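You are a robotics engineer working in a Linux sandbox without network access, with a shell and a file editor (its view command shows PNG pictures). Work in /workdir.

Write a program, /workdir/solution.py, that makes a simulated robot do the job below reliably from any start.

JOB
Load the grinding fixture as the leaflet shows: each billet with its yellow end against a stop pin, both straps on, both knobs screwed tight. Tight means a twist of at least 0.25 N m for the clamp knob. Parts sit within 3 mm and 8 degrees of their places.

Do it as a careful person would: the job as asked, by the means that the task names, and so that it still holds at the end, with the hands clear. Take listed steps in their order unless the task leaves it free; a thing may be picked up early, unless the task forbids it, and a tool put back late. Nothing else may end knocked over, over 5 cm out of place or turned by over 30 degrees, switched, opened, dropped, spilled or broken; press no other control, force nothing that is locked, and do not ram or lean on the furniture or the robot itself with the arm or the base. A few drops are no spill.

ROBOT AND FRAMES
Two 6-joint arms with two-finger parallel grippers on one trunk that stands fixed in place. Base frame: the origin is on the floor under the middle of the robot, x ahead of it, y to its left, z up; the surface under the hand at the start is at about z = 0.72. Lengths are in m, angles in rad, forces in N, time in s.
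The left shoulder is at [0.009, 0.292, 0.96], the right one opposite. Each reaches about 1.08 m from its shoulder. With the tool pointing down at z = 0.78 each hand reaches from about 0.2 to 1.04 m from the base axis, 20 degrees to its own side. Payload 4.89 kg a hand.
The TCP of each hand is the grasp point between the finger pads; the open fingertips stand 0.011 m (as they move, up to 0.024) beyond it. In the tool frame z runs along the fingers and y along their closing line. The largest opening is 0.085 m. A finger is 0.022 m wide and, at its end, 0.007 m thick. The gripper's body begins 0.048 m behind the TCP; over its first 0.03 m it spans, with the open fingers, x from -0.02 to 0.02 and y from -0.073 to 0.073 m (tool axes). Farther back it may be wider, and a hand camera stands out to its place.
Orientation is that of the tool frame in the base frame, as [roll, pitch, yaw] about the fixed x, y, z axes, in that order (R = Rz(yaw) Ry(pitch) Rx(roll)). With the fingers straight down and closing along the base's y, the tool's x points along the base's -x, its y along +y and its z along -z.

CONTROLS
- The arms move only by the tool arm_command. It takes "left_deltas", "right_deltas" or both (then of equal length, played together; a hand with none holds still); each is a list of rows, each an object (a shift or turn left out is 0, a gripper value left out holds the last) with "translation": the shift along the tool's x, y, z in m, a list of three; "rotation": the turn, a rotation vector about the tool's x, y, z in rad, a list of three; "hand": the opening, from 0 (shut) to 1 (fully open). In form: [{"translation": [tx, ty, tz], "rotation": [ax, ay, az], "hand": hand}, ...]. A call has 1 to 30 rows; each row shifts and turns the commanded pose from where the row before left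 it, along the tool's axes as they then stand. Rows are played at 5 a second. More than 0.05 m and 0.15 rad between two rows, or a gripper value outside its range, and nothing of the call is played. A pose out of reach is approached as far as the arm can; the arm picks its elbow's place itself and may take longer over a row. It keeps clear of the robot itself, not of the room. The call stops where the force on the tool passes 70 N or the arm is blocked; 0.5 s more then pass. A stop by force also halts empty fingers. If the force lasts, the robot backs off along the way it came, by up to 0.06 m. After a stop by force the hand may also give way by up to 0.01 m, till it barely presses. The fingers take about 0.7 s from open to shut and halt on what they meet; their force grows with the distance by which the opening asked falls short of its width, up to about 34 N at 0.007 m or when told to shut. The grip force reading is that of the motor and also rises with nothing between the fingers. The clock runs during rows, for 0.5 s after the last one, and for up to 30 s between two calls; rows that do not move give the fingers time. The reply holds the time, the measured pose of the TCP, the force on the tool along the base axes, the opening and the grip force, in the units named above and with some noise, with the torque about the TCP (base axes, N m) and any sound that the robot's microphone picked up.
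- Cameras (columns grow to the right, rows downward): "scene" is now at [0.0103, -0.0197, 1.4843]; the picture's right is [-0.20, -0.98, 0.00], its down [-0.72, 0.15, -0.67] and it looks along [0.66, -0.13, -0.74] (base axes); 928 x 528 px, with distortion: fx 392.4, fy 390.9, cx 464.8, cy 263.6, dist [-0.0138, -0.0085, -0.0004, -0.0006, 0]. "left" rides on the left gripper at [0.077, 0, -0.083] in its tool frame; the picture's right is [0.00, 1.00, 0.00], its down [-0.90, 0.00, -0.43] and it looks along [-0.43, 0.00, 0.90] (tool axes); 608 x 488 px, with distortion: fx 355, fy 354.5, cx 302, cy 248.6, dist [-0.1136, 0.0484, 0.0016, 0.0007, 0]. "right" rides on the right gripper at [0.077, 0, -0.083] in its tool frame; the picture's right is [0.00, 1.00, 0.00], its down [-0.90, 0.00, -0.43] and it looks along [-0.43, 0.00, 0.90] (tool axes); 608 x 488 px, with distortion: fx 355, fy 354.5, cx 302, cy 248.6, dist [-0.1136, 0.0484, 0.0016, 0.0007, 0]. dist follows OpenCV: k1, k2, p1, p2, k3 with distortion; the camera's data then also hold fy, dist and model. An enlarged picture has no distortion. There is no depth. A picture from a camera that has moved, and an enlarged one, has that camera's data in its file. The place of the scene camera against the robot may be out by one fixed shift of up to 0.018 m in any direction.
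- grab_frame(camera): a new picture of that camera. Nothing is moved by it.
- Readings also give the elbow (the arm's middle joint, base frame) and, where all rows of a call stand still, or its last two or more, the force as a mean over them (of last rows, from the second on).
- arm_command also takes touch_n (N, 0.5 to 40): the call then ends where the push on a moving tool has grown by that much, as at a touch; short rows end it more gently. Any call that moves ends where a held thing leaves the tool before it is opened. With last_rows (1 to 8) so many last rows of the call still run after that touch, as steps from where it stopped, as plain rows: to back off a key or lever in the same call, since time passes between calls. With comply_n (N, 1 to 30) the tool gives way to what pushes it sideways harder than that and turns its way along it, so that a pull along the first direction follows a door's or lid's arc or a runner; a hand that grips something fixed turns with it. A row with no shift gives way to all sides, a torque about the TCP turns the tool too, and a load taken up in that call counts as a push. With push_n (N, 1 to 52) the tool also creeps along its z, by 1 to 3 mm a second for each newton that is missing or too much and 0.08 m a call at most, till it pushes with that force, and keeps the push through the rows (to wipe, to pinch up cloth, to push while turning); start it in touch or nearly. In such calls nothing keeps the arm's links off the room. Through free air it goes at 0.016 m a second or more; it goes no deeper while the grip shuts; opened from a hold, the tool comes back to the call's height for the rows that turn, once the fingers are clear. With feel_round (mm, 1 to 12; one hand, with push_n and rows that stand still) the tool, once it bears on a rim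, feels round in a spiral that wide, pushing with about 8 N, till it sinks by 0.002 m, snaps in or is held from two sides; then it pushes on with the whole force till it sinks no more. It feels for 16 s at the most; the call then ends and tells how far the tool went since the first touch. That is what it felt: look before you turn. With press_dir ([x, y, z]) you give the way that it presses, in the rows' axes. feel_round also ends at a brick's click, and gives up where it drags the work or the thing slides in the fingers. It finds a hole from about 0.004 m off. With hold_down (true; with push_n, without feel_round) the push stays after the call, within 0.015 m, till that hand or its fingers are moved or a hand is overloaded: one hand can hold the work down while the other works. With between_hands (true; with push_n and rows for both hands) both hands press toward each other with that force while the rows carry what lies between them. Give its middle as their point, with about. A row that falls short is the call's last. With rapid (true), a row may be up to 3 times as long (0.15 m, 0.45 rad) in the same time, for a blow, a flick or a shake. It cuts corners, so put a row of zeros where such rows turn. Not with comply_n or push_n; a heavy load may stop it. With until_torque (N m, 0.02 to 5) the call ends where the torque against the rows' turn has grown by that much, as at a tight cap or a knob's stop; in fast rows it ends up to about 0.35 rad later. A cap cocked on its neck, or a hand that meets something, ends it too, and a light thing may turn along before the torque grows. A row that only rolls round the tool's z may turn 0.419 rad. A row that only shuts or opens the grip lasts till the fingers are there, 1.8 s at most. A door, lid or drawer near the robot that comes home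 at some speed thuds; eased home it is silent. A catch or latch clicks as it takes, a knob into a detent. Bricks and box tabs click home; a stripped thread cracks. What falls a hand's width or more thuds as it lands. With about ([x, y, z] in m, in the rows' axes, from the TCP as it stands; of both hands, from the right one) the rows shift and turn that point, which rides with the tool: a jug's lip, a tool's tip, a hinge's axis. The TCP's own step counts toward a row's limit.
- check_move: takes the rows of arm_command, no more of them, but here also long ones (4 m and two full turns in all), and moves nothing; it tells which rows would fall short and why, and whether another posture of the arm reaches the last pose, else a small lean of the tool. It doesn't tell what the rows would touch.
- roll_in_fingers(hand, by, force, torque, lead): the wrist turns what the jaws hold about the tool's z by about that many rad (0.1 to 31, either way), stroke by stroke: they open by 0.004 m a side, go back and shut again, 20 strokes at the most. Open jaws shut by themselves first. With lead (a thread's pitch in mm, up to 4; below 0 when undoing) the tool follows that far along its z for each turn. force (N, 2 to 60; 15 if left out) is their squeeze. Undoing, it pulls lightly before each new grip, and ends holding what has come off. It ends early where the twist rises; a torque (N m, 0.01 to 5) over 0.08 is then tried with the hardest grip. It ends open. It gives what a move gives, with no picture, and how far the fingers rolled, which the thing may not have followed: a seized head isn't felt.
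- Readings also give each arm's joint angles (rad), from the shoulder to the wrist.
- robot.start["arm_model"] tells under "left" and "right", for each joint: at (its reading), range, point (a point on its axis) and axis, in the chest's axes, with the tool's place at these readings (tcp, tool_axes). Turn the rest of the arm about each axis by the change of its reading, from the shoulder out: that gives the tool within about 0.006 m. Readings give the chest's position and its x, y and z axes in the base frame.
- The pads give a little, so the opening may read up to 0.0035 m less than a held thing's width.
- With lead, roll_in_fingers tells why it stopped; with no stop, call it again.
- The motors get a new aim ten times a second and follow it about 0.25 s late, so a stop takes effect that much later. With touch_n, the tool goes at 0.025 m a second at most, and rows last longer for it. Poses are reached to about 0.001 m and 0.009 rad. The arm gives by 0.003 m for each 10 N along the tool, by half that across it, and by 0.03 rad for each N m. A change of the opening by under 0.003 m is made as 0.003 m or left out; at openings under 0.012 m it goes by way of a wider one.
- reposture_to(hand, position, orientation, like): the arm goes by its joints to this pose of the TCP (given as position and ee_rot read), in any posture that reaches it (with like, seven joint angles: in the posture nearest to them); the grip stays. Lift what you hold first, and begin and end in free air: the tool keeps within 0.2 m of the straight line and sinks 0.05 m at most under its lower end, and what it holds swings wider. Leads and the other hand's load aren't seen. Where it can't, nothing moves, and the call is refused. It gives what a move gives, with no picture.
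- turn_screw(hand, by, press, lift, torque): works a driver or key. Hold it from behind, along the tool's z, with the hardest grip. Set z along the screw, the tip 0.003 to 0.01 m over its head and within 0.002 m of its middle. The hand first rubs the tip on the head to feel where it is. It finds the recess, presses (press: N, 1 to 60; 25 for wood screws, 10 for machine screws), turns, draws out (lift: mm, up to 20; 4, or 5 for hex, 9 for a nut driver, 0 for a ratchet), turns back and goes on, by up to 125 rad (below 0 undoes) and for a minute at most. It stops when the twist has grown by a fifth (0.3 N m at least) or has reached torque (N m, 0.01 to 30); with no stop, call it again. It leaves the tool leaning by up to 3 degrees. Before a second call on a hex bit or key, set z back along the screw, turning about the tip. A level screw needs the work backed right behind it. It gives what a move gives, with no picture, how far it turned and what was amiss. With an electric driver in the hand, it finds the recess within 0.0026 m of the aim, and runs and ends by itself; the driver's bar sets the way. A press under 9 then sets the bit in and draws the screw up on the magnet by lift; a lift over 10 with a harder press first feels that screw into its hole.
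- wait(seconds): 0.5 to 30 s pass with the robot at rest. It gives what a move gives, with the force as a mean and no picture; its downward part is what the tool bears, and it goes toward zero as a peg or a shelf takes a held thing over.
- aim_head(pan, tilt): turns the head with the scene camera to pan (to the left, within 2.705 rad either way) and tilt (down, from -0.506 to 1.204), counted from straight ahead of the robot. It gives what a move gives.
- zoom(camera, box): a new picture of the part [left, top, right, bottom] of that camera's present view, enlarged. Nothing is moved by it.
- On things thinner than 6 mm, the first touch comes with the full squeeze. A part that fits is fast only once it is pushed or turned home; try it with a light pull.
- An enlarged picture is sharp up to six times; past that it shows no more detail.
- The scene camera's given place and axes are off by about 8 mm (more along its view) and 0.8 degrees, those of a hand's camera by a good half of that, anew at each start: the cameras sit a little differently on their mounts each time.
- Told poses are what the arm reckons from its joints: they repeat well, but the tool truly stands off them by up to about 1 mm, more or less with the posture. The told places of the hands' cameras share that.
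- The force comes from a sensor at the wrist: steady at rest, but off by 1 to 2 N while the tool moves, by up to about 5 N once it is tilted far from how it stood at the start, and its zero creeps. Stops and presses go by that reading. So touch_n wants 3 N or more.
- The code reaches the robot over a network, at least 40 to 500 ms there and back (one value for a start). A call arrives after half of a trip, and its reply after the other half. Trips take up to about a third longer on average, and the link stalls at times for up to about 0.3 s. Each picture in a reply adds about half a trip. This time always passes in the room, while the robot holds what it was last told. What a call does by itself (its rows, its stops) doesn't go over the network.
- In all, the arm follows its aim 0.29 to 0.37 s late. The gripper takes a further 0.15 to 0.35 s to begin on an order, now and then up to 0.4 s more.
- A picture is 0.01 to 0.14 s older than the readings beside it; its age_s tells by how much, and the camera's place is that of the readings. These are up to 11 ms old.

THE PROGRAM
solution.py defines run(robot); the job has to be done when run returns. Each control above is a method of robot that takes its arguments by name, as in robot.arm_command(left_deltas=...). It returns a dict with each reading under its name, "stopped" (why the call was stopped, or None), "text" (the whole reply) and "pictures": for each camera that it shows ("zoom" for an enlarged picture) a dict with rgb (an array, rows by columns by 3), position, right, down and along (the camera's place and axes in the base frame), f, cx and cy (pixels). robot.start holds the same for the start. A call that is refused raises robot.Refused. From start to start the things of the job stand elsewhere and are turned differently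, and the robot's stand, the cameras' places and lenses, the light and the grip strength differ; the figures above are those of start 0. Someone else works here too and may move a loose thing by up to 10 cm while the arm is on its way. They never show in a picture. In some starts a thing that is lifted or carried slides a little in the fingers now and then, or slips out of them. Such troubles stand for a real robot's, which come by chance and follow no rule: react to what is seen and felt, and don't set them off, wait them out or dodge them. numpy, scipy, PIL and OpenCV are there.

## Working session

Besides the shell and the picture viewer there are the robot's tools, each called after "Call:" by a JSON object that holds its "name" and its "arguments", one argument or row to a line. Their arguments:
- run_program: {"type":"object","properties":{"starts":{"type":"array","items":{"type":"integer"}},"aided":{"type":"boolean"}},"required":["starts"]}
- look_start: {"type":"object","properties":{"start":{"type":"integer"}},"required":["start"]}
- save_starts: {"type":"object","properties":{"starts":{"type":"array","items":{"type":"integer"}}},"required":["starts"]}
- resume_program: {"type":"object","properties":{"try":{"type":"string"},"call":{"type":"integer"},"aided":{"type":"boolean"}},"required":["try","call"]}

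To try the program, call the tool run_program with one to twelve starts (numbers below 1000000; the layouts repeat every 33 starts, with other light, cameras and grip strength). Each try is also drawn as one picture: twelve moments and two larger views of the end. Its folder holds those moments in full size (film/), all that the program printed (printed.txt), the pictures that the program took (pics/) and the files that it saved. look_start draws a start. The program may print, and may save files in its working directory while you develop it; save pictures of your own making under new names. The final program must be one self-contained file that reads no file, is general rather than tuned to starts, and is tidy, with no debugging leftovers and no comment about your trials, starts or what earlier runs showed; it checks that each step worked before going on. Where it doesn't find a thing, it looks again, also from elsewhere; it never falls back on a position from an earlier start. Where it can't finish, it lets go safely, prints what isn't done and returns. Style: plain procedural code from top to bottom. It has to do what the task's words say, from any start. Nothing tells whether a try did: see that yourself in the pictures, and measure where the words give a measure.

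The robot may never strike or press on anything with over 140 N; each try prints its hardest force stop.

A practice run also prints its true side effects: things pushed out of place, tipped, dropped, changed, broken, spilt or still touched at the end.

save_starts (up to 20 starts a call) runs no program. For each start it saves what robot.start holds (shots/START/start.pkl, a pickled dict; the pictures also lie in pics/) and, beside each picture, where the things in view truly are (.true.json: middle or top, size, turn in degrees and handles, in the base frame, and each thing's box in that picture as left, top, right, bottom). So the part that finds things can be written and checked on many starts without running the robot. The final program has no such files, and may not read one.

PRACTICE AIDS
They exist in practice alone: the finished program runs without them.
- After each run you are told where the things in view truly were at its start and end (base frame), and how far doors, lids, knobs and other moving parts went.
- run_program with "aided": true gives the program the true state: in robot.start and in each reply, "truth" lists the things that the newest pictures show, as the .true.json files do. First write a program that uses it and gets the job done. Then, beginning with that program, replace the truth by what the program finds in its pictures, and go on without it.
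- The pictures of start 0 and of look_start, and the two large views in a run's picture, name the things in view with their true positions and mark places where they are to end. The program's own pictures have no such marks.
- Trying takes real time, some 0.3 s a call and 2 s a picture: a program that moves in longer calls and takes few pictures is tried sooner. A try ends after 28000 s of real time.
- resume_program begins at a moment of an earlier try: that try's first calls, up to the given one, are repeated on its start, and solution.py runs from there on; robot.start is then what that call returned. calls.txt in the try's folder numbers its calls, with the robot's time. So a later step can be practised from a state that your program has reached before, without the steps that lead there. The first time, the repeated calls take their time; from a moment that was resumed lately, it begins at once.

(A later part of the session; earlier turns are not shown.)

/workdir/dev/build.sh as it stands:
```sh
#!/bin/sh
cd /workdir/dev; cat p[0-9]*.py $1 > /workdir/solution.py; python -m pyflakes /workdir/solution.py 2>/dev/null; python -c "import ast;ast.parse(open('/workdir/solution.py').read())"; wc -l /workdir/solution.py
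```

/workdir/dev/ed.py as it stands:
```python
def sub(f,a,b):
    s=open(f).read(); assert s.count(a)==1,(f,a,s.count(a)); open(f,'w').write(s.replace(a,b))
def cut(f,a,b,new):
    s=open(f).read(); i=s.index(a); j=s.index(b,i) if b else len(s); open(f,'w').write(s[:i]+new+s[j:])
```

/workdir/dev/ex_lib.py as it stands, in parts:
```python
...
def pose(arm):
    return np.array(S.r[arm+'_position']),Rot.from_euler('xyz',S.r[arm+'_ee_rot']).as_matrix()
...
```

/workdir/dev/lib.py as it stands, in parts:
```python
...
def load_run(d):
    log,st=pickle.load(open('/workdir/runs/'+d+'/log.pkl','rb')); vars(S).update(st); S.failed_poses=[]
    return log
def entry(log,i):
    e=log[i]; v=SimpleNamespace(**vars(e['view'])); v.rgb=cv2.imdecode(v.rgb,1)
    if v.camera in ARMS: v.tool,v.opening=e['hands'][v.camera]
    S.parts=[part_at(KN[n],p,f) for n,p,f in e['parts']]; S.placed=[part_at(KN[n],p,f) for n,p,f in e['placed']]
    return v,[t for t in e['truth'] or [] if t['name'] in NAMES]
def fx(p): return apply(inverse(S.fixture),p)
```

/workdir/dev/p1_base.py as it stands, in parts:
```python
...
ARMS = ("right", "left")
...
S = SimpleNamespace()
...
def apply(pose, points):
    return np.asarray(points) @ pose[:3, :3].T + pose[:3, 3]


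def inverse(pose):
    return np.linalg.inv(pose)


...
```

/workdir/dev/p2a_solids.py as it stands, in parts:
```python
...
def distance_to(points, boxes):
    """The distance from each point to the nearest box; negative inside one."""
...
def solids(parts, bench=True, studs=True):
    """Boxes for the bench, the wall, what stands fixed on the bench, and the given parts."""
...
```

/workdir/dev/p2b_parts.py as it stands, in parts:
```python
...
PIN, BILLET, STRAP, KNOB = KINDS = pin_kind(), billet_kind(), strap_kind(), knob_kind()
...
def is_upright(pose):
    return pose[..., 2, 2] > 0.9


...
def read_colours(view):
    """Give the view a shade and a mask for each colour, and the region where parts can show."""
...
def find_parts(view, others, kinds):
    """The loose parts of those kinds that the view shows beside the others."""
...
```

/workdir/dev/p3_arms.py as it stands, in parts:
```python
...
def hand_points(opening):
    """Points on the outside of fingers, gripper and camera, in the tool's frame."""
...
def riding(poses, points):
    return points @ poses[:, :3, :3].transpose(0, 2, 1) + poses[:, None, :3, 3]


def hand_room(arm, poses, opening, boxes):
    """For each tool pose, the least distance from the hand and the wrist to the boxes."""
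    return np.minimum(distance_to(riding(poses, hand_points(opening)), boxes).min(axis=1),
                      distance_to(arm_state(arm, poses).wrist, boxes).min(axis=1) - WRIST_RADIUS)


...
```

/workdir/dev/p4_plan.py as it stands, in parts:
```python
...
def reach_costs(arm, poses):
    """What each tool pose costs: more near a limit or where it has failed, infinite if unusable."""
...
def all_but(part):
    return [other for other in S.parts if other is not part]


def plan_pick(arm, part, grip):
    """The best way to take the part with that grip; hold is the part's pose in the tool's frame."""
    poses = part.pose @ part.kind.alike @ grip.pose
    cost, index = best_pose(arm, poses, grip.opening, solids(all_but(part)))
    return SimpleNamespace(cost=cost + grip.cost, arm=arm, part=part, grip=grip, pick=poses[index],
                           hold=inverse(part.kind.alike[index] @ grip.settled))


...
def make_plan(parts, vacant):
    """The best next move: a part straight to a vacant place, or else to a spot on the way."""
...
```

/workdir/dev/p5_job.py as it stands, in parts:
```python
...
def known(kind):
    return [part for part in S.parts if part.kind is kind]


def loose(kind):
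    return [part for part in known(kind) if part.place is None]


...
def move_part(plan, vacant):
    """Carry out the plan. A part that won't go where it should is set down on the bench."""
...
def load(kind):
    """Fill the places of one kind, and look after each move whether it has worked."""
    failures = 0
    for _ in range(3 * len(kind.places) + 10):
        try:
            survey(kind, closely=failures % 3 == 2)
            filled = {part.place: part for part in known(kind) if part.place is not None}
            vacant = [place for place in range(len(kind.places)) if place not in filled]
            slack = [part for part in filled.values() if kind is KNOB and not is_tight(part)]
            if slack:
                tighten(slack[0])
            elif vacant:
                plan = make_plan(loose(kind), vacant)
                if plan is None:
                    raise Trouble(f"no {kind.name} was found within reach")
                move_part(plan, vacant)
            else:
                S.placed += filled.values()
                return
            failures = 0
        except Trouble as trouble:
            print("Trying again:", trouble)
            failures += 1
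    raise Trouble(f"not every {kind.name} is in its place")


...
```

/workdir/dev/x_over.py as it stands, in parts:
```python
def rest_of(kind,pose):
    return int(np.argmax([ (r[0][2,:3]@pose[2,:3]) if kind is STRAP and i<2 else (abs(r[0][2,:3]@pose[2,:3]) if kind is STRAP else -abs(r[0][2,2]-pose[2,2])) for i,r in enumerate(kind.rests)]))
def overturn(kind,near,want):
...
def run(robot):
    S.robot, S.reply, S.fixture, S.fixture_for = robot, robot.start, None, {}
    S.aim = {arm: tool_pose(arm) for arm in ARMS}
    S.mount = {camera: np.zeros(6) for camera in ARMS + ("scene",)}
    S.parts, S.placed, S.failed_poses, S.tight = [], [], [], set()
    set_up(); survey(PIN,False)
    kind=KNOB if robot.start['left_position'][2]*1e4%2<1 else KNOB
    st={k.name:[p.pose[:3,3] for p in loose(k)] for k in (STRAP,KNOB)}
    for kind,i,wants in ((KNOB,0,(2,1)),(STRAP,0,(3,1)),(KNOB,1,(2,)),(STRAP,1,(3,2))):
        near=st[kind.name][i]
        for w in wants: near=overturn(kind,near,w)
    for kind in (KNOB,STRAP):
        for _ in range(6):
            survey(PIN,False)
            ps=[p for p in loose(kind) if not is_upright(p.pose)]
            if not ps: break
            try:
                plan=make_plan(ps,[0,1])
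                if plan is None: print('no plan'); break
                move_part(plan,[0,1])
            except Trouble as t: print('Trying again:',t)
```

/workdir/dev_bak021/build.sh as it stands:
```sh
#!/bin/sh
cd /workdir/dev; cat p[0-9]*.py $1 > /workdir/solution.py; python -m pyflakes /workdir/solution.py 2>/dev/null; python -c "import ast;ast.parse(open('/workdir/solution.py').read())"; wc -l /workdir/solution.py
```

```bash
cd /workdir/dev; python - <<'EOF'
from ed import *
f='p5_job.py'
sub(f,'''    failures = 0
    for _ in range(3 * len(kind.places) + 10):
        try:
''','''    failures = 0
    for _ in range(3 * len(kind.places) + 14):
        if failures > 6:
            break
        try:
''')
f='x_over.py'
sub(f,"-abs(r[0][2,2]-pose[2,2])) for i,r in enumerate(kind.rests)]))","-round(abs(r[0][2,2]-pose[2,2]),1)) for i,r in enumerate(kind.rests)]))")
sub(f,"    kind=KNOB if robot.start['left_position'][2]*1e4%2<1 else KNOB\n","")
sub(f,"for _ in range(6):","for _ in range(7):")
sub(f,'''            ps=[p for p in loose(kind) if not is_upright(p.pose)]
            if not ps: break
            try:
                plan=make_plan(ps,[0,1])
''','''            ps=[p for p in loose(kind) if p.pose[2,3]<0.78 and not(abs(apply(inverse(S.fixture),p.pose[:3,3])-(0,0.02,0))[:2]<(0.135,0.05)).all()]
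            vac=[i for i in (0,1) if i not in done]
            if not ps or not vac: break
            try:
                plan=make_plan(ps,vac)
''')
sub(f,"                move_part(plan,[0,1])\n","                move_part(plan,vac)\n                if plan.place is not None: done.append(plan.place)\n")
cut(f,"    for kind in (KNOB,STRAP):","","    for kind in KINDS: load(kind)\n")
EOF
cat x_over.py | tail -12; ./build.sh "x_over.py x_debug.py"
```

```text
    finally: onward_costs=old
def run(robot):
    S.robot, S.reply, S.fixture, S.fixture_for = robot, robot.start, None, {}
    S.aim = {arm: tool_pose(arm) for arm in ARMS}
    S.mount = {camera: np.zeros(6) for camera in ARMS + ("scene",)}
    S.parts, S.placed, S.failed_poses, S.tight = [], [], [], set()
    set_up(); survey(PIN,False)
    st={k.name:[p.pose[:3,3] for p in loose(k)] for k in (STRAP,KNOB)}
    for kind,i,wants in ((KNOB,0,(2,1)),(STRAP,0,(3,1)),(KNOB,1,(2,)),(STRAP,1,(3,2))):
        near=st[kind.name][i]
        for w in wants: near=overturn(kind,near,w)
    for kind in KINDS: load(kind)
1542 /workdir/solution.py
```

Call:
{"name": "run_program", "arguments": {
  "starts": [7,10,3],
  "aided": true
}}

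```text
start 7: the program ran to its end; ended at 591 s after 210 calls; force stops 0; side effects: none; picture: runs/022_start7/film.png
truly, at the start (base frame, m): stop pin middle [0.823, -0.134, 0.745], turned -90.0 degrees; short billet middle [0.652, 0.375, 0.736], turned -115.0 degrees; stop pin middle [0.823, -0.178, 0.745], turned -90.0 degrees; short billet middle [0.671, 0.242, 0.736], turned -62.0 degrees; stop pin middle [0.823, -0.222, 0.745], turned -90.0 degrees; short billet middle [0.743, 0.378, 0.736], turned 86.0 degrees; stop pin middle [0.823, -0.266, 0.745], turned -90.0 degrees; short billet middle [0.862, 0.212, 0.736], turned -70.0 degrees; clamp strap middle [0.634, -0.051, 0.73], turned -123.0 degrees; clamp strap middle [0.768, -0.221, 0.73], turned -94.0 degrees; clamp knob middle [0.623, -0.162, 0.733], turned -126.0 degrees; clamp knob middle [0.635, -0.315, 0.733], turned -118.0 degrees
truly, at the end (base frame, m): stop pin middle [0.767, 0.026, 0.747], turned -10.0 degrees; short billet middle [0.652, 0.375, 0.736], turned -115.0 degrees; stop pin middle [0.821, 0.059, 0.726], turned -140.0 degrees; short billet middle [0.671, 0.242, 0.736], turned -62.0 degrees; stop pin middle [0.768, -0.038, 0.747], turned 0.0 degrees; short billet middle [0.743, 0.378, 0.736], turned 86.0 degrees; stop pin middle [0.768, 0.093, 0.747], turned 0.0 degrees; short billet middle [0.862, 0.212, 0.736], turned -70.0 degrees; clamp strap middle [0.63, -0.06, 0.73], turned 0.0 degrees; clamp strap middle [0.631, -0.24, 0.733], turned -180.0 degrees; clamp knob middle [0.63, -0.15, 0.74], turned -75.0 degrees; clamp knob middle [0.562, 0.002, 0.733], turned -93.0 degrees; finger nut middle [0.608, 0.605, 0.727], turned -90.0 degrees; finger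 nut middle [0.608, 0.675, 0.727], turned -90.0 degrees
Trying again: the right hand didn't get where it should (stopped in row 22 (right hand): the held thing left the tool; the commanded pose is now the measured one)
Trying again: no stop pin was found within reach
Trying again: no stop pin was found within reach
end sim 590 real 801 calls 210

start 10: the program ran to its end; ended at 1511 s after 455 calls; force stops 0; side effects: none; picture: runs/022_start10/film.png
truly, at the start (base frame, m): stop pin middle [0.735, -0.076, 0.745], turned -135.0 degrees; short billet middle [1.001, 0.393, 0.736], turned -159.0 degrees; stop pin middle [0.704, -0.107, 0.745], turned -135.0 degrees; short billet middle [0.863, 0.377, 0.736], turned -66.0 degrees; stop pin middle [0.672, -0.138, 0.745], turned -135.0 degrees; short billet middle [0.913, 0.297, 0.736], turned 28.0 degrees; stop pin middle [0.641, -0.169, 0.745], turned -135.0 degrees; short billet middle [0.999, 0.137, 0.736], turned -133.0 degrees; clamp strap middle [0.613, 0.076, 0.73], turned -141.0 degrees; clamp strap middle [0.578, -0.047, 0.73], turned -169.0 degrees; clamp knob middle [0.585, 0.158, 0.733], turned -99.0 degrees; clamp knob middle [0.439, 0.003, 0.733], turned 14.0 degrees
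truly, at the end (base frame, m): stop pin middle [0.903, 0.17, 0.747], turned -58.0 degrees; short billet middle [0.874, 0.199, 0.756], turned -135.0 degrees; stop pin middle [0.764, 0.031, 0.747], turned -109.0 degrees; short billet middle [0.735, 0.06, 0.756], turned -135.0 degrees; stop pin middle [0.857, 0.125, 0.747], turned -58.0 degrees; short billet middle [0.828, 0.154, 0.756], turned -135.0 degrees; stop pin middle [0.809, 0.076, 0.747], turned -58.0 degrees; short billet middle [0.78, 0.105, 0.756], turned -135.0 degrees; clamp strap middle [0.855, 0.173, 0.777], turned -135.0 degrees; clamp strap middle [0.762, 0.08, 0.777], turned -135.0 degrees; clamp knob middle [0.761, 0.079, 0.8], turned -142.0 degrees; clamp knob middle [0.854, 0.173, 0.8], turned 122.0 degrees
end sim 1509 real 1965 calls 455

start 3: the program ran to its end; ended at 1636 s after 499 calls; force stops 0; side effects: none; picture: runs/022_start3/film.png
truly, at the start (base frame, m): stop pin middle [0.735, -0.217, 0.745], turned -135.0 degrees; short billet middle [0.816, 0.258, 0.736], turned -123.0 degrees; stop pin middle [0.704, -0.248, 0.745], turned -135.0 degrees; short billet middle [0.883, 0.181, 0.736], turned -130.0 degrees; stop pin middle [0.673, -0.279, 0.745], turned -135.0 degrees; short billet middle [0.944, 0.242, 0.736], turned 48.0 degrees; stop pin middle [0.641, -0.31, 0.745], turned -135.0 degrees; short billet middle [0.972, -0.009, 0.736], turned 162.0 degrees; clamp strap middle [0.587, -0.149, 0.73], turned -119.0 degrees; clamp strap middle [0.622, -0.244, 0.73], turned -148.0 degrees; clamp knob middle [0.735, 0.044, 0.733], turned 1.0 degrees; clamp knob middle [0.489, -0.067, 0.733], turned -100.0 degrees
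truly, at the end (base frame, m): stop pin middle [0.903, 0.029, 0.747], turned -120.0 degrees; short billet middle [0.78, -0.036, 0.756], turned -135.0 degrees; stop pin middle [0.857, -0.017, 0.747], turned -86.0 degrees; short billet middle [0.735, -0.081, 0.756], turned -135.0 degrees; stop pin middle [0.809, -0.065, 0.747], turned -87.0 degrees; short billet middle [0.873, 0.058, 0.756], turned -135.0 degrees; stop pin middle [0.763, -0.11, 0.747], turned -85.0 degrees; short billet middle [0.828, 0.012, 0.756], turned -135.0 degrees; clamp strap middle [0.762, -0.062, 0.777], turned -135.0 degrees; clamp strap middle [0.854, 0.032, 0.777], turned 45.0 degrees; clamp knob middle [0.761, -0.062, 0.8], turned 81.0 degrees; clamp knob middle [0.854, 0.031, 0.8], turned -96.0 degrees
Trying again: the right hand didn't get where it should (None)
Trying again: the right hand didn't get where it should (None)
end sim 1635 real 2248 calls 499
```

```bash
cd /workdir/runs/022_start7; grep -n "TROUBLE\|PLAN\|SURVEY\|SEARCH\|stop pin \[" trace.txt | tail -42 | cut -c1-210; echo; grep -B6 "TROUBLE in carry" trace.txt | cut -c1-220; echo; for s in 3 10; do grep "TROUBLE\|PLAN" ../022_start$s/trace.txt | grep -v "stop pin\|billet" | cut -c1-170; echo; done
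```

```text
279:  481.9 PLAN ('right', 'stop pin', [0.2381, 0.0916, 0.0253], '->', 0, [-0.098, 0.0356, 0.027], 'cost 0.8', 'tilt 19', 'skew 0', 'open 0.030', 'stretch 0.611')
282:  496.8   measure stop pin [0.2374, 0.0924, 0.0253] z1.00 sh 1.00 fill 1.00 err [1.5, 1.0, 0.0] yaw -90.0/0 tilt 0/0 moved 0.0010
287:  507.7 TROUBLE in carry the right hand didn't get where it should (stopped in row 22 (right hand): the held thing left the tool; the commanded pose is now the measured one)
288:  507.7 TROUBLE in put_in_place the right hand didn't get where it should (stopped in row 22 (right hand): the held thing left the tool; the commanded pose is now the measured one)
295:  515.5 SURVEY stop pin filled [1, 2, 3] parts 12 
296:           1 stop pin [-0.0336, 0.0357, 0.0275] z1.00 sh 1.00 fill 1.00 err [0.6, 1.2, 0.2] yaw 0.0/-90 tilt 0/0 
297:           2 stop pin [0.0341, 0.0356, 0.027] z1.00 sh 1.00 fill 1.00 err [1.4, 0.5, -0.3] yaw -10.0/-90 tilt 0/0 
298:           3 stop pin [0.0983, 0.0356, 0.0277] z1.00 sh 1.00 fill 1.00 err [0.1, 0.3, 0.4] yaw 0.0/-90 tilt 0/0 
299:           None stop pin [0.0008, 0.0882, 0.0063] z0.00 sh 1.00 fill 0.92 err [0.1, 0.7, 0.0] yaw -140.0/129 tilt 90/90
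300:  515.5 PLAN None
307:  548.4 SEARCH done
308:  548.4 SURVEY stop pin filled [1, 2, 3] parts 12 
309:           1 stop pin [-0.0336, 0.0357, 0.0275] z1.00 sh 1.00 fill 1.00 err [0.6, 1.2, 0.1] yaw 0.0/-90 tilt 0/0 
310:           2 stop pin [0.0341, 0.0356, 0.027] z1.00 sh 1.00 fill 1.00 err [1.4, 0.5, -0.3] yaw -10.0/-90 tilt 0/0 
311:           3 stop pin [0.0984, 0.0356, 0.0277] z1.00 sh 1.00 fill 1.00 err [0.1, 0.3, 0.3] yaw 0.0/-90 tilt 0/0 
312:           None stop pin [0.0014, 0.0887, 0.0063] z0.00 sh 1.00 fill 1.00 err [0.5, 0.1, 0.0] yaw -140.0/130 tilt 90/90
313:  548.4 PLAN None
317:  548.4 SURVEY stop pin filled [1, 2, 3] parts 12 
318:           1 stop pin [-0.0336, 0.0357, 0.0275] z1.00 sh 1.00 fill 1.00 err [0.6, 1.2, 0.2] yaw 0.0/-90 tilt 0/0 
319:           2 stop pin [0.0341, 0.0356, 0.027] z1.00 sh 1.00 fill 1.00 err [1.4, 0.6, -0.3] yaw -10.0/-90 tilt 0/0 
320:           3 stop pin [0.0983, 0.0356, 0.0277] z1.00 sh 1.00 fill 1.00 err [0.1, 0.3, 0.3] yaw 0.0/-90 tilt 0/0 
321:           None stop pin [0.0009, 0.0882, 0.0063] z0.00 sh 1.00 fill 0.92 err [0.0, 0.6, 0.0] yaw -140.0/129 tilt 90/90
322:  548.4 PLAN None
326:  548.4 SURVEY stop pin filled [1, 2, 3] parts 12 
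327:           1 stop pin [-0.0336, 0.0357, 0.0275] z1.00 sh 1.00 fill 1.00 err [0.6, 1.2, 0.2] yaw 0.0/-90 tilt 0/0 
328:           2 stop pin [0.0341, 0.0356, 0.027] z1.00 sh 1.00 fill 1.00 err [1.4, 0.6, -0.3] yaw -10.0/-90 tilt 0/0 
329:           3 stop pin [0.0983, 0.0356, 0.0278] z1.00 sh 1.00 fill 1.00 err [0.1, 0.3, 0.4] yaw 0.0/-90 tilt 0/0 
330:           None stop pin [0.0008, 0.0883, 0.0063] z0.00 sh 1.00 fill 0.92 err [0.1, 0.6, 0.0] yaw -140.0/129 tilt 90/90
331:  548.4 PLAN None
338:  589.5 SEARCH done
339:  589.5 SURVEY stop pin filled [1, 2, 3] parts 12 
340:           1 stop pin [-0.0336, 0.0357, 0.0275] z1.00 sh 1.00 fill 1.00 err [0.6, 1.2, 0.1] yaw 0.0/-90 tilt 0/0 
341:           2 stop pin [0.0341, 0.0356, 0.027] z1.00 sh 1.00 fill 1.00 err [1.4, 0.6, -0.3] yaw -10.0/-90 tilt 0/0 
342:           3 stop pin [0.0983, 0.0356, 0.0277] z1.00 sh 1.00 fill 1.00 err [0.1, 0.3, 0.3] yaw 0.0/-90 tilt 0/0 
343:           None stop pin [0.0015, 0.0883, 0.0063] z0.00 sh 1.00 fill 1.00 err [0.2, -0.0, 0.0] yaw -140.0/129 tilt 90/90
344:  589.5 PLAN None
348:  589.5 SURVEY stop pin filled [1, 2, 3] parts 12 
349:           1 stop pin [-0.0336, 0.0357, 0.0275] z1.00 sh 1.00 fill 1.00 err [0.6, 1.2, 0.1] yaw 0.0/-90 tilt 0/0 
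350:           2 stop pin [0.0341, 0.0356, 0.027] z1.00 sh 1.00 fill 1.00 err [1.4, 0.6, -0.3] yaw -10.0/-90 tilt 0/0 
351:           3 stop pin [0.0983, 0.0356, 0.0277] z1.00 sh 1.00 fill 1.00 err [0.1, 0.3, 0.3] yaw 0.0/-90 tilt 0/0 
352:           None stop pin [0.0008, 0.0882, 0.0063] z0.00 sh 1.00 fill 0.91 err [0.1, 0.6, 0.0] yaw -140.0/129 tilt 90/90
353:  589.5 PLAN None

  496.8   #185 zoom[60] right measure
  496.8   measure stop pin [0.2374, 0.0924, 0.0253] z1.00 sh 1.00 fill 1.00 err [1.5, 1.0, 0.0] yaw -90.0/0 tilt 0/0 moved 0.0010
  496.8   #186 arm_ r 2  [0.2418, 0.0788, 0.0796] F [-0.4, 2.3, -0.9] w 0.0295  
  498.2   #187 arm_ r 8 {'touch_n': 4.0} [0.239, 0.0885, 0.0515] F [-0.8, 2.2, -0.4] w 0.0295  
  500.6   #188 arm_ r 1  [0.239, 0.0884, 0.0514] F [-0.9, 2.3, -0.3] w 0.0115  
  502.2   #189 arm_ r 30  [-0.0244, 0.1089, 0.0578] F [-0.6, 0.7, -0.9] w 0.0 stopped in row 22 (right hand): the held thing left the tool; the commanded pose is now the measured one 
  507.7 TROUBLE in carry the right hand didn't get where it should (stopped in row 22 (right hand): the held thing left the tool; the commanded pose is now the measured one)

   60.8 PLAN ('left', 'knob', [0.2615, -0.1889, 0.0136], '->', None, [0.27, -0.17, 0.02], 'cost 1.6', 'tilt 45', 'skew 0', 'open 0.059', 'stretch 0.395')
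  114.8 PLAN ('left', 'knob', [0.2643, -0.1653, 0.0214], '->', None, [0.27, -0.17, 0.013], 'cost 2.3', 'tilt 45', 'skew 0', 'open 0.059', 'stretch 0.413')
  154.8 PLAN ('right', 'strap', [0.2497, -0.0615, 0.0106], '->', None, [0.21, -0.1, 0.047], 'cost 1.8', 'tilt 45', 'skew 0', 'open 0.044', 'stretch 0.665')
  194.9 PLAN ('right', 'strap', [0.2106, -0.0989, 0.0476], '->', None, [0.21, -0.1, 0.01], 'cost 2.3', 'tilt 45', 'skew 0', 'open 0.044', 'stretch 0.727')
  232.6 PLAN ('right', 'knob', [0.0097, -0.0933, 0.0136], '->', None, [0.15, -0.17, 0.02], 'cost 1.8', 'tilt 45', 'skew 0', 'open 0.059', 'stretch 0.562')
  274.7 PLAN ('right', 'strap', [0.2928, 0.0305, 0.0106], '->', None, [0.06, -0.1, 0.047], 'cost 2.1', 'tilt 45', 'skew 0', 'open 0.044', 'stretch 0.328')
  292.1 PLAN ('right', 'strap', [0.2592, -0.0518, 0.0106], '->', None, [0.09, -0.1, 0.047], 'cost 1.8', 'tilt 45', 'skew 0', 'open 0.044', 'stretch 0.689')
  320.0 PLAN ('left', 'strap', [0.0889, -0.0979, 0.0476], '->', None, [0.06, -0.17, 0.013], 'cost 2.5', 'tilt 45', 'skew 0', 'open 0.038', 'stretch 0.494')
  789.6 PLAN ('right', 'strap', [0.213, -0.1032, 0.0106], '->', 1, [0.066, 0.0, 0.057], 'cost 0.3', 'tilt 0', 'skew 0', 'open 0.044', 'stretch 0.505')
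  803.1 PLAN ('right', 'strap', [0.2103, -0.1001, 0.0106], '->', None, [0.21, -0.1, 0.047], 'cost 11.6', 'tilt 45', 'skew 0', 'open 0.044', 'stretch 0.719')
  828.1 PLAN ('right', 'strap', [0.2097, -0.0975, 0.0476], '->', None, [0.21, -0.1, 0.01], 'cost 2.1', 'tilt 45', 'skew 0', 'open 0.044', 'stretch 0.724')
  859.2 PLAN ('right', 'strap', [0.21, -0.0996, 0.0106], '->', 1, [0.066, 0.0, 0.057], 'cost 0.3', 'tilt 0', 'skew 0', 'open 0.044', 'stretch 0.509')
  893.9 PLAN ('left', 'strap', [0.0587, -0.1693, 0.0136], '->', None, [0.06, -0.17, 0.047], 'cost 11.8', 'tilt 45', 'skew 0', 'open 0.038', 'stretch 0.459')
  925.7 PLAN ('right', 'strap', [0.059, -0.1694, 0.0476], '->', None, [0.06, -0.17, 0.01], 'cost 2.3', 'tilt 45', 'skew 0', 'open 0.044', 'stretch 0.496')
  959.1 PLAN ('left', 'strap', [0.0595, -0.1708, 0.0106], '->', 0, [-0.0654, -0.0006, 0.0582], 'cost 0.3', 'tilt 0', 'skew 0', 'open 0.044', 'stretch 0.574')
  994.4 PLAN ('right', 'knob', [0.1505, -0.1623, 0.0206], '->', None, [0.15, -0.17, 0.013], 'cost 1.6', 'tilt 45', 'skew 0', 'open 0.059', 'stretch 0.779')
 1012.4 TROUBLE in reach_for the right hand didn't get where it should (None)
 1015.5 TROUBLE in let_go the right hand didn't get where it should (None)
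 1020.0 PLAN ('right', 'knob', [0.1503, -0.1622, 0.0206], '->', None, [0.15, -0.17, 0.013], 'cost 2.0', 'tilt 46', 'skew 0', 'open 0.059', 'stretch 0.775')
 1035.3 TROUBLE in reach_for the right hand didn't get where it should (None)
 1038.3 TROUBLE in let_go the right hand didn't get where it should (None)
 1080.8 PLAN ('left', 'knob', [0.1502, -0.1617, 0.0206], '->', None, [0.15, -0.17, 0.013], 'cost 2.2', 'tilt 45', 'skew 0', 'open 0.059', 'stretch 0.665')
 1119.2 PLAN ('right', 'knob', [0.1501, -0.1688, 0.0136], '->', 1, [0.066, 0.0, 0.089], 'cost 0.0', 'tilt 0', 'skew 0', 'open 0.059', 'stretch 0.557')
 1336.3 PLAN ('left', 'knob', [0.2691, -0.168, 0.0136], '->', None, [0.27, -0.17, 0.0208], 'cost 11.3', 'tilt 45', 'skew 0', 'open 0.059', 'stretch 0.429')
 1371.1 PLAN ('left', 'knob', [0.2699, -0.1684, 0.0206], '->', None, [0.27, -0.17, 0.013], 'cost 1.7', 'tilt 45', 'skew 0', 'open 0.059', 'stretch 0.404')
 1381.6 PLAN ('left', 'knob', [0.2706, -0.1677, 0.0206], '->', None, [0.27, -0.17, 0.013], 'cost 1.7', 'tilt 45', 'skew 0', 'open 0.059', 'stretch 0.407')
 1408.9 PLAN ('left', 'knob', [0.2695, -0.1684, 0.0136], '->', 0, [-0.0654, -0.0006, 0.0902], 'cost 0.1', 'tilt 0', 'skew 0', 'open 0.059', 'stretch 0.559')

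   60.9 PLAN ('left', 'knob', [0.3475, -0.1748, 0.0138], '->', None, [0.27, -0.17, 0.02], 'cost 1.7', 'tilt 45', 'skew 0', 'open 0.059', 'stretch 0.314')
  112.2 PLAN ('left', 'knob', [0.2717, -0.1677, 0.0216], '->', None, [0.27, -0.17, 0.013], 'cost 2.5', 'tilt 45', 'skew 0', 'open 0.059', 'stretch 0.324')
  149.4 PLAN ('right', 'strap', [0.1726, -0.1021, 0.0108], '->', None, [0.21, -0.1, 0.047], 'cost 1.7', 'tilt 45', 'skew 0', 'open 0.044', 'stretch 0.483')
  189.2 PLAN ('left', 'strap', [0.2055, -0.0955, 0.0478], '->', None, [0.21, -0.1, 0.01], 'cost 2.3', 'tilt 45', 'skew 0', 'open 0.044', 'stretch 0.726')
  205.8 PLAN ('left', 'strap', [0.2098, -0.0997, 0.0478], '->', None, [0.21, -0.1, 0.01], 'cost 2.4', 'tilt 45', 'skew 0', 'open 0.044', 'stretch 0.416')
  234.6 PLAN ('left', 'knob', [0.1351, -0.1805, 0.0138], '->', None, [0.12, -0.17, 0.02], 'cost 1.6', 'tilt 45', 'skew 0', 'open 0.059', 'stretch 0.681')
  273.5 PLAN ('right', 'strap', [0.2839, -0.0398, 0.0108], '->', None, [0.06, -0.1, 0.047], 'cost 1.8', 'tilt 45', 'skew 0', 'open 0.044', 'stretch 0.727')
  290.3 PLAN ('right', 'strap', [0.285, -0.0401, 0.0108], '->', None, [0.06, -0.1, 0.047], 'cost 2.2', 'tilt 45', 'skew 0', 'open 0.044', 'stretch 0.726')
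  318.9 PLAN ('left', 'strap', [0.0571, -0.0981, 0.0478], '->', None, [0.06, -0.1, 0.013], 'cost 2.4', 'tilt 45', 'skew 0', 'open 0.038', 'stretch 0.753')
  725.9 PLAN ('left', 'strap', [0.2089, -0.0999, 0.0108], '->', None, [0.21, -0.1, 0.047], 'cost 11.6', 'tilt 45', 'skew 0', 'open 0.044', 'stretch 0.749')
  763.8 PLAN ('left', 'strap', [0.2097, -0.0993, 0.0478], '->', None, [0.21, -0.1, 0.01], 'cost 2.1', 'tilt 45', 'skew 0', 'open 0.044', 'stretch 0.754')
  775.3 PLAN ('left', 'strap', [0.2095, -0.1002, 0.0478], '->', None, [0.21, -0.1, 0.01], 'cost 2.1', 'tilt 45', 'skew 0', 'open 0.044', 'stretch 0.756')
  799.7 PLAN ('left', 'strap', [0.2105, -0.1011, 0.0108], '->', 0, [-0.0668, -0.0, 0.0588], 'cost 0.3', 'tilt 0', 'skew 0', 'open 0.044', 'stretch 0.531')
  838.8 PLAN ('left', 'strap', [0.0595, -0.0991, 0.0138], '->', None, [0.03, -0.135, 0.047], 'cost 11.7', 'tilt 45', 'skew 0', 'open 0.038', 'stretch 0.429')
  847.8 PLAN ('left', 'strap', [0.0573, -0.0943, 0.0138], '->', None, [0.03, -0.135, 0.047], 'cost 11.7', 'tilt 45', 'skew 0', 'open 0.038', 'stretch 0.434')
  876.8 PLAN ('right', 'strap', [0.0296, -0.1349, 0.0478], '->', None, [0.33, -0.1, 0.01], 'cost 2.3', 'tilt 45', 'skew 0', 'open 0.044', 'stretch 0.616')
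  911.6 PLAN ('right', 'strap', [0.3296, -0.1004, 0.0108], '->', 1, [0.066, 0.0, 0.057], 'cost 0.2', 'tilt 0', 'skew 0', 'open 0.044', 'stretch 0.471')
  949.1 PLAN ('left', 'knob', [0.1177, -0.1704, 0.0208], '->', None, [0.12, -0.17, 0.013], 'cost 1.6', 'tilt 45', 'skew 0', 'open 0.059', 'stretch 0.336')
  989.0 PLAN ('left', 'knob', [0.121, -0.171, 0.0138], '->', 1, [0.0652, 0.0, 0.0908], 'cost 0.0', 'tilt 0', 'skew 0', 'open 0.059', 'stretch 0.485')
 1206.3 PLAN ('left', 'knob', [0.2704, -0.1698, 0.0138], '->', None, [0.3, -0.17, 0.0208], 'cost 11.3', 'tilt 45', 'skew 0', 'open 0.059', 'stretch 0.663')
 1217.0 PLAN ('left', 'knob', [0.2694, -0.1666, 0.0138], '->', 0, [-0.0668, -0.0, 0.0908], 'cost 0.0', 'tilt 0', 'skew 0', 'open 0.059', 'stretch 0.457')
 1221.3 PLAN ('right', 'knob', [0.27, -0.1691, 0.0138], '->', None, [0.27, -0.17, 0.0208], 'cost 11.3', 'tilt 45', 'skew 0', 'open 0.059', 'stretch 0.392')
 1257.7 PLAN ('right', 'knob', [0.2708, -0.1682, 0.0216], '->', None, [0.27, -0.17, 0.013], 'cost 1.7', 'tilt 45', 'skew 0', 'open 0.059', 'stretch 0.387')
 1290.2 PLAN ('left', 'knob', [0.2703, -0.1703, 0.0138], '->', 0, [-0.0668, -0.0, 0.0908], 'cost 0.0', 'tilt 0', 'skew 0', 'open 0.059', 'stretch 0.454')
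```

View /workdir/runs/022_start7/film.png

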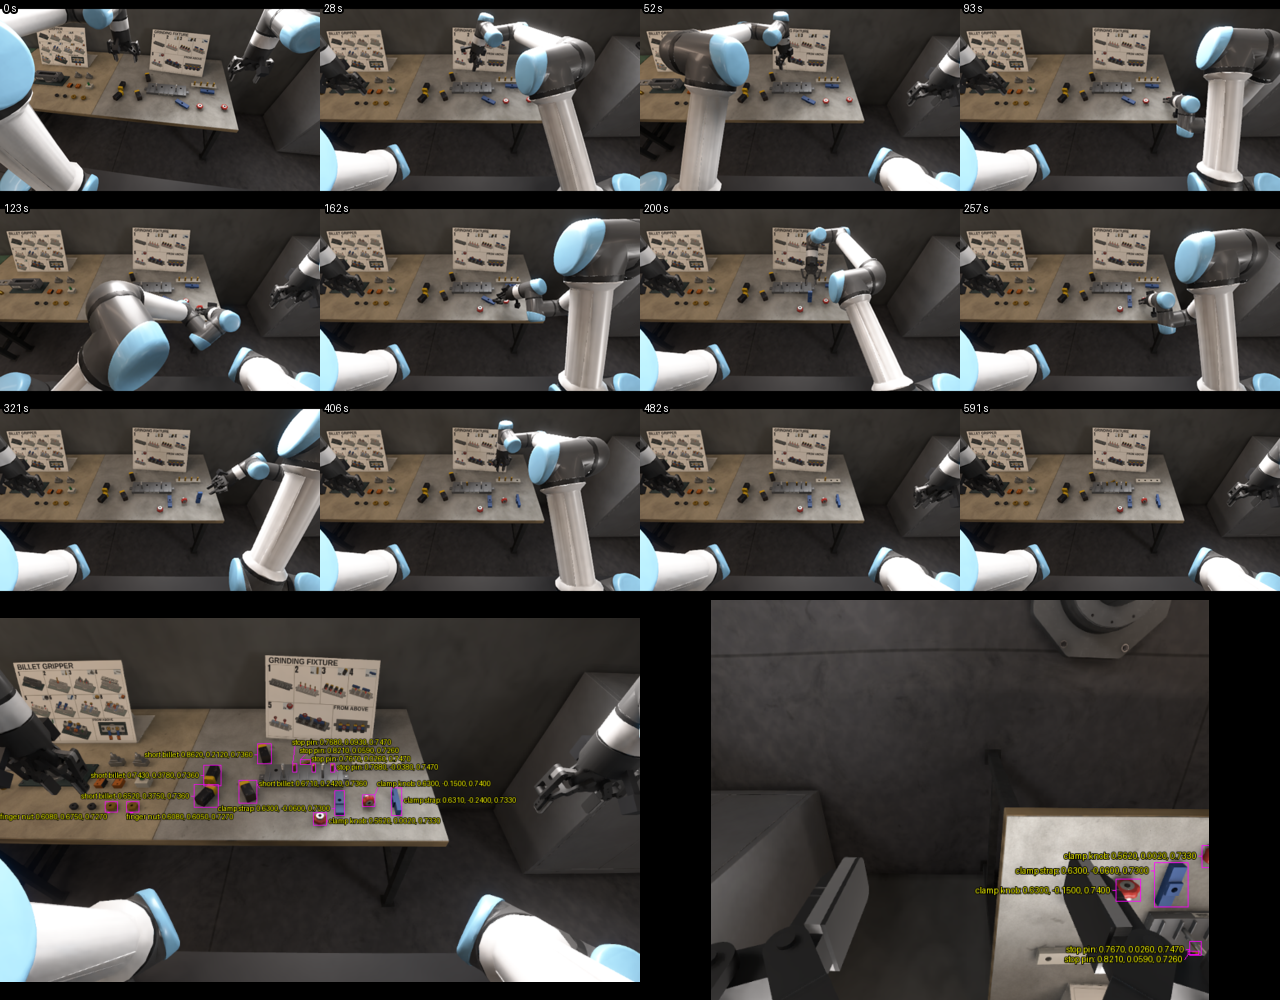

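```bash
cd /workdir/dev; cat t_over.py; cat > t_b.py <<'EOF'
from lib import *
log=load_run('022_start7'); i=max(i for i,e in enumerate(log) if e['ctx']=='survey')
v,tr=entry(log,i); S.parts=S.parts+find_parts(read_colours(v),S.parts,KINDS)
p=[p for p in known(PIN) if abs(p.pose[2,2])<0.5][0]; print(fx(p.pose[:3,3]),fx(S.leaflet[:3,3]),(inverse(S.fixture)@p.pose)[:3,2])
for q in S.parts: print(q.kind.name,fx(q.pose[:3,3]))
boxes=solids(all_but(p))
for arm in ARMS:
  for g in PIN.grips:
    poses=p.pose@PIN.alike@g.pose; c=reach_costs(arm,poses); ok=np.isfinite(c)
    if ok.any():
        room=hand_room(arm,poses[ok],g.opening,boxes); j=room.argmax(); P=poses[ok][j]
        pts=riding(P[None],hand_points(g.opening))[0]; d=np.array([distance_to(pts,[b]) for b in boxes]); b,k=np.unravel_index(d.argmin(),d.shape)
        print(arm,'open',g.opening,'cost %.1f'%g.cost,ok.sum(),'room %.4f'%room.max(),'box',b,hand_points(g.opening)[k],'tilt %.0f'%np.degrees(np.arccos(-P[2,2])),plan_pick(arm,p,g).cost)
EOF
python t_b.py
```

```text
exec(open('/workdir/dev/t_plan.py').read().split("if __name__")[0])
rng=np.random.default_rng(int(sys.argv[1]))
for n in map(int,sys.argv[2:]):
    for kind in (STRAP,KNOB):
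      for r in (1,2,3):
        setup(n); S.parts=[p for p in S.parts if p.kind.step>=kind.step]
        for k in KINDS[:kind.step]:
            for i,pl in enumerate(k.places): p=part_at(k,S.fixture@pl); p.place=i; S.parts.append(p)
        q=[p for p in S.parts if p.kind is kind][0]; rest=kind.rests[r][0]
        while True:
            q.pose=S.fixture@frame([rng.uniform(-.2,.3),rng.uniform(-.15,.15),-apply(rest,kind.body)[:,2].min()],rng.uniform(0,7))@rest
            if distance_to(apply(q.pose,kind.body),solids(all_but(q),bench=False)).min()>0.005: break
        out=[fx(q.pose[:3,3])[:2].round(2)]; tm=0
        for _ in range(5):
            t=time.time(); p=make_plan([q],[0,1]); tm=max(tm,time.time()-t)
            if p is None: out.append('NONE'); break
            q.pose=p.target; out.append('%s%s:%.0f(%.1f)z%.1f'%(p.arm[0].upper(),'s' if p.place is None else p.place,tilt(p.pick),p.cost,q.pose[2,2]))
            if p.place is not None: break
        print(n,kind.name,r,'%.1fs'%tm,*out,flush=True)
[0.0008 0.0882 0.0063] [0.0462 0.2282 0.    ] [-0.7778 -0.6286  0.    ]
stop pin [-0.0336  0.0357  0.0275]
stop pin [0.0341 0.0356 0.027 ]
stop pin [0.0983 0.0356 0.0277]
knob [ 0.2099 -0.1016  0.0211]
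knob [ 0.0573 -0.1685  0.0133]
strap [ 0.1191 -0.1061  0.0103]
strap [ 0.3005 -0.1004  0.0133]
billet [-0.3154 -0.0795  0.0168]
billet [-0.3179  0.0114  0.0168]
billet [-0.1831 -0.0605  0.0168]
billet [-0.1526  0.1302  0.0168]
stop pin [0.0008 0.0882 0.0063]
right open 0.03 cost 1.4 3 room -0.0085 box 1 [ 0.011  -0.015  -0.0011] tilt 50 inf
right open 0.020999999999999998 cost 1.9 3 room -0.0082 box 1 [ 0.011  -0.0175 -0.0006] tilt 50 inf
right open 0.03 cost 3.6 3 room -0.0034 box 1 [ 0.0075 -0.0285  0.0179] tilt 47 inf
right open 0.020999999999999998 cost 4.1 3 room -0.0022 box 13 [-0.011  -0.0175  0.0244] tilt 47 inf
right open 0.03 cost 3.6 3 room -0.0034 box 1 [-0.0075  0.0285  0.0179] tilt 47 inf
right open 0.020999999999999998 cost 4.1 3 room -0.0022 box 13 [0.011  0.0175 0.0244] tilt 47 inf
right open 0.03 cost 3.1 4 room -0.0048 box 1 [ 0.0075 -0.0285  0.0179] tilt 0 inf
right open 0.020999999999999998 cost 3.6 4 room -0.0013 box 1 [ 0.0075 -0.024   0.0184] tilt 0 inf
left open 0.03 cost 1.4 3 room -0.0085 box 1 [ 0.011  -0.015  -0.0011] tilt 50 inf
left open 0.020999999999999998 cost 1.9 3 room -0.0082 box 1 [ 0.011  -0.0175 -0.0006] tilt 50 inf
left open 0.03 cost 3.6 3 room -0.0035 box 1 [-0.0075  0.0285  0.0179] tilt 47 inf
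left open 0.020999999999999998 cost 4.1 3 room -0.0022 box 13 [-0.011  -0.0175  0.0244] tilt 47 inf
left open 0.03 cost 3.6 3 room -0.0035 box 1 [ 0.0075 -0.0285  0.0179] tilt 47 inf
left open 0.020999999999999998 cost 4.1 3 room -0.0026 box 1 [ 0.0075 -0.024   0.0064] tilt 45 inf
left open 0.03 cost 3.1 6 room -0.0025 box 1 [ 0.0075 -0.0285  0.0179] tilt 15 inf
left open 0.020999999999999998 cost 3.6 6 room -0.0006 box 13 [-0.011   0.0175  0.0244] tilt 15 inf
```

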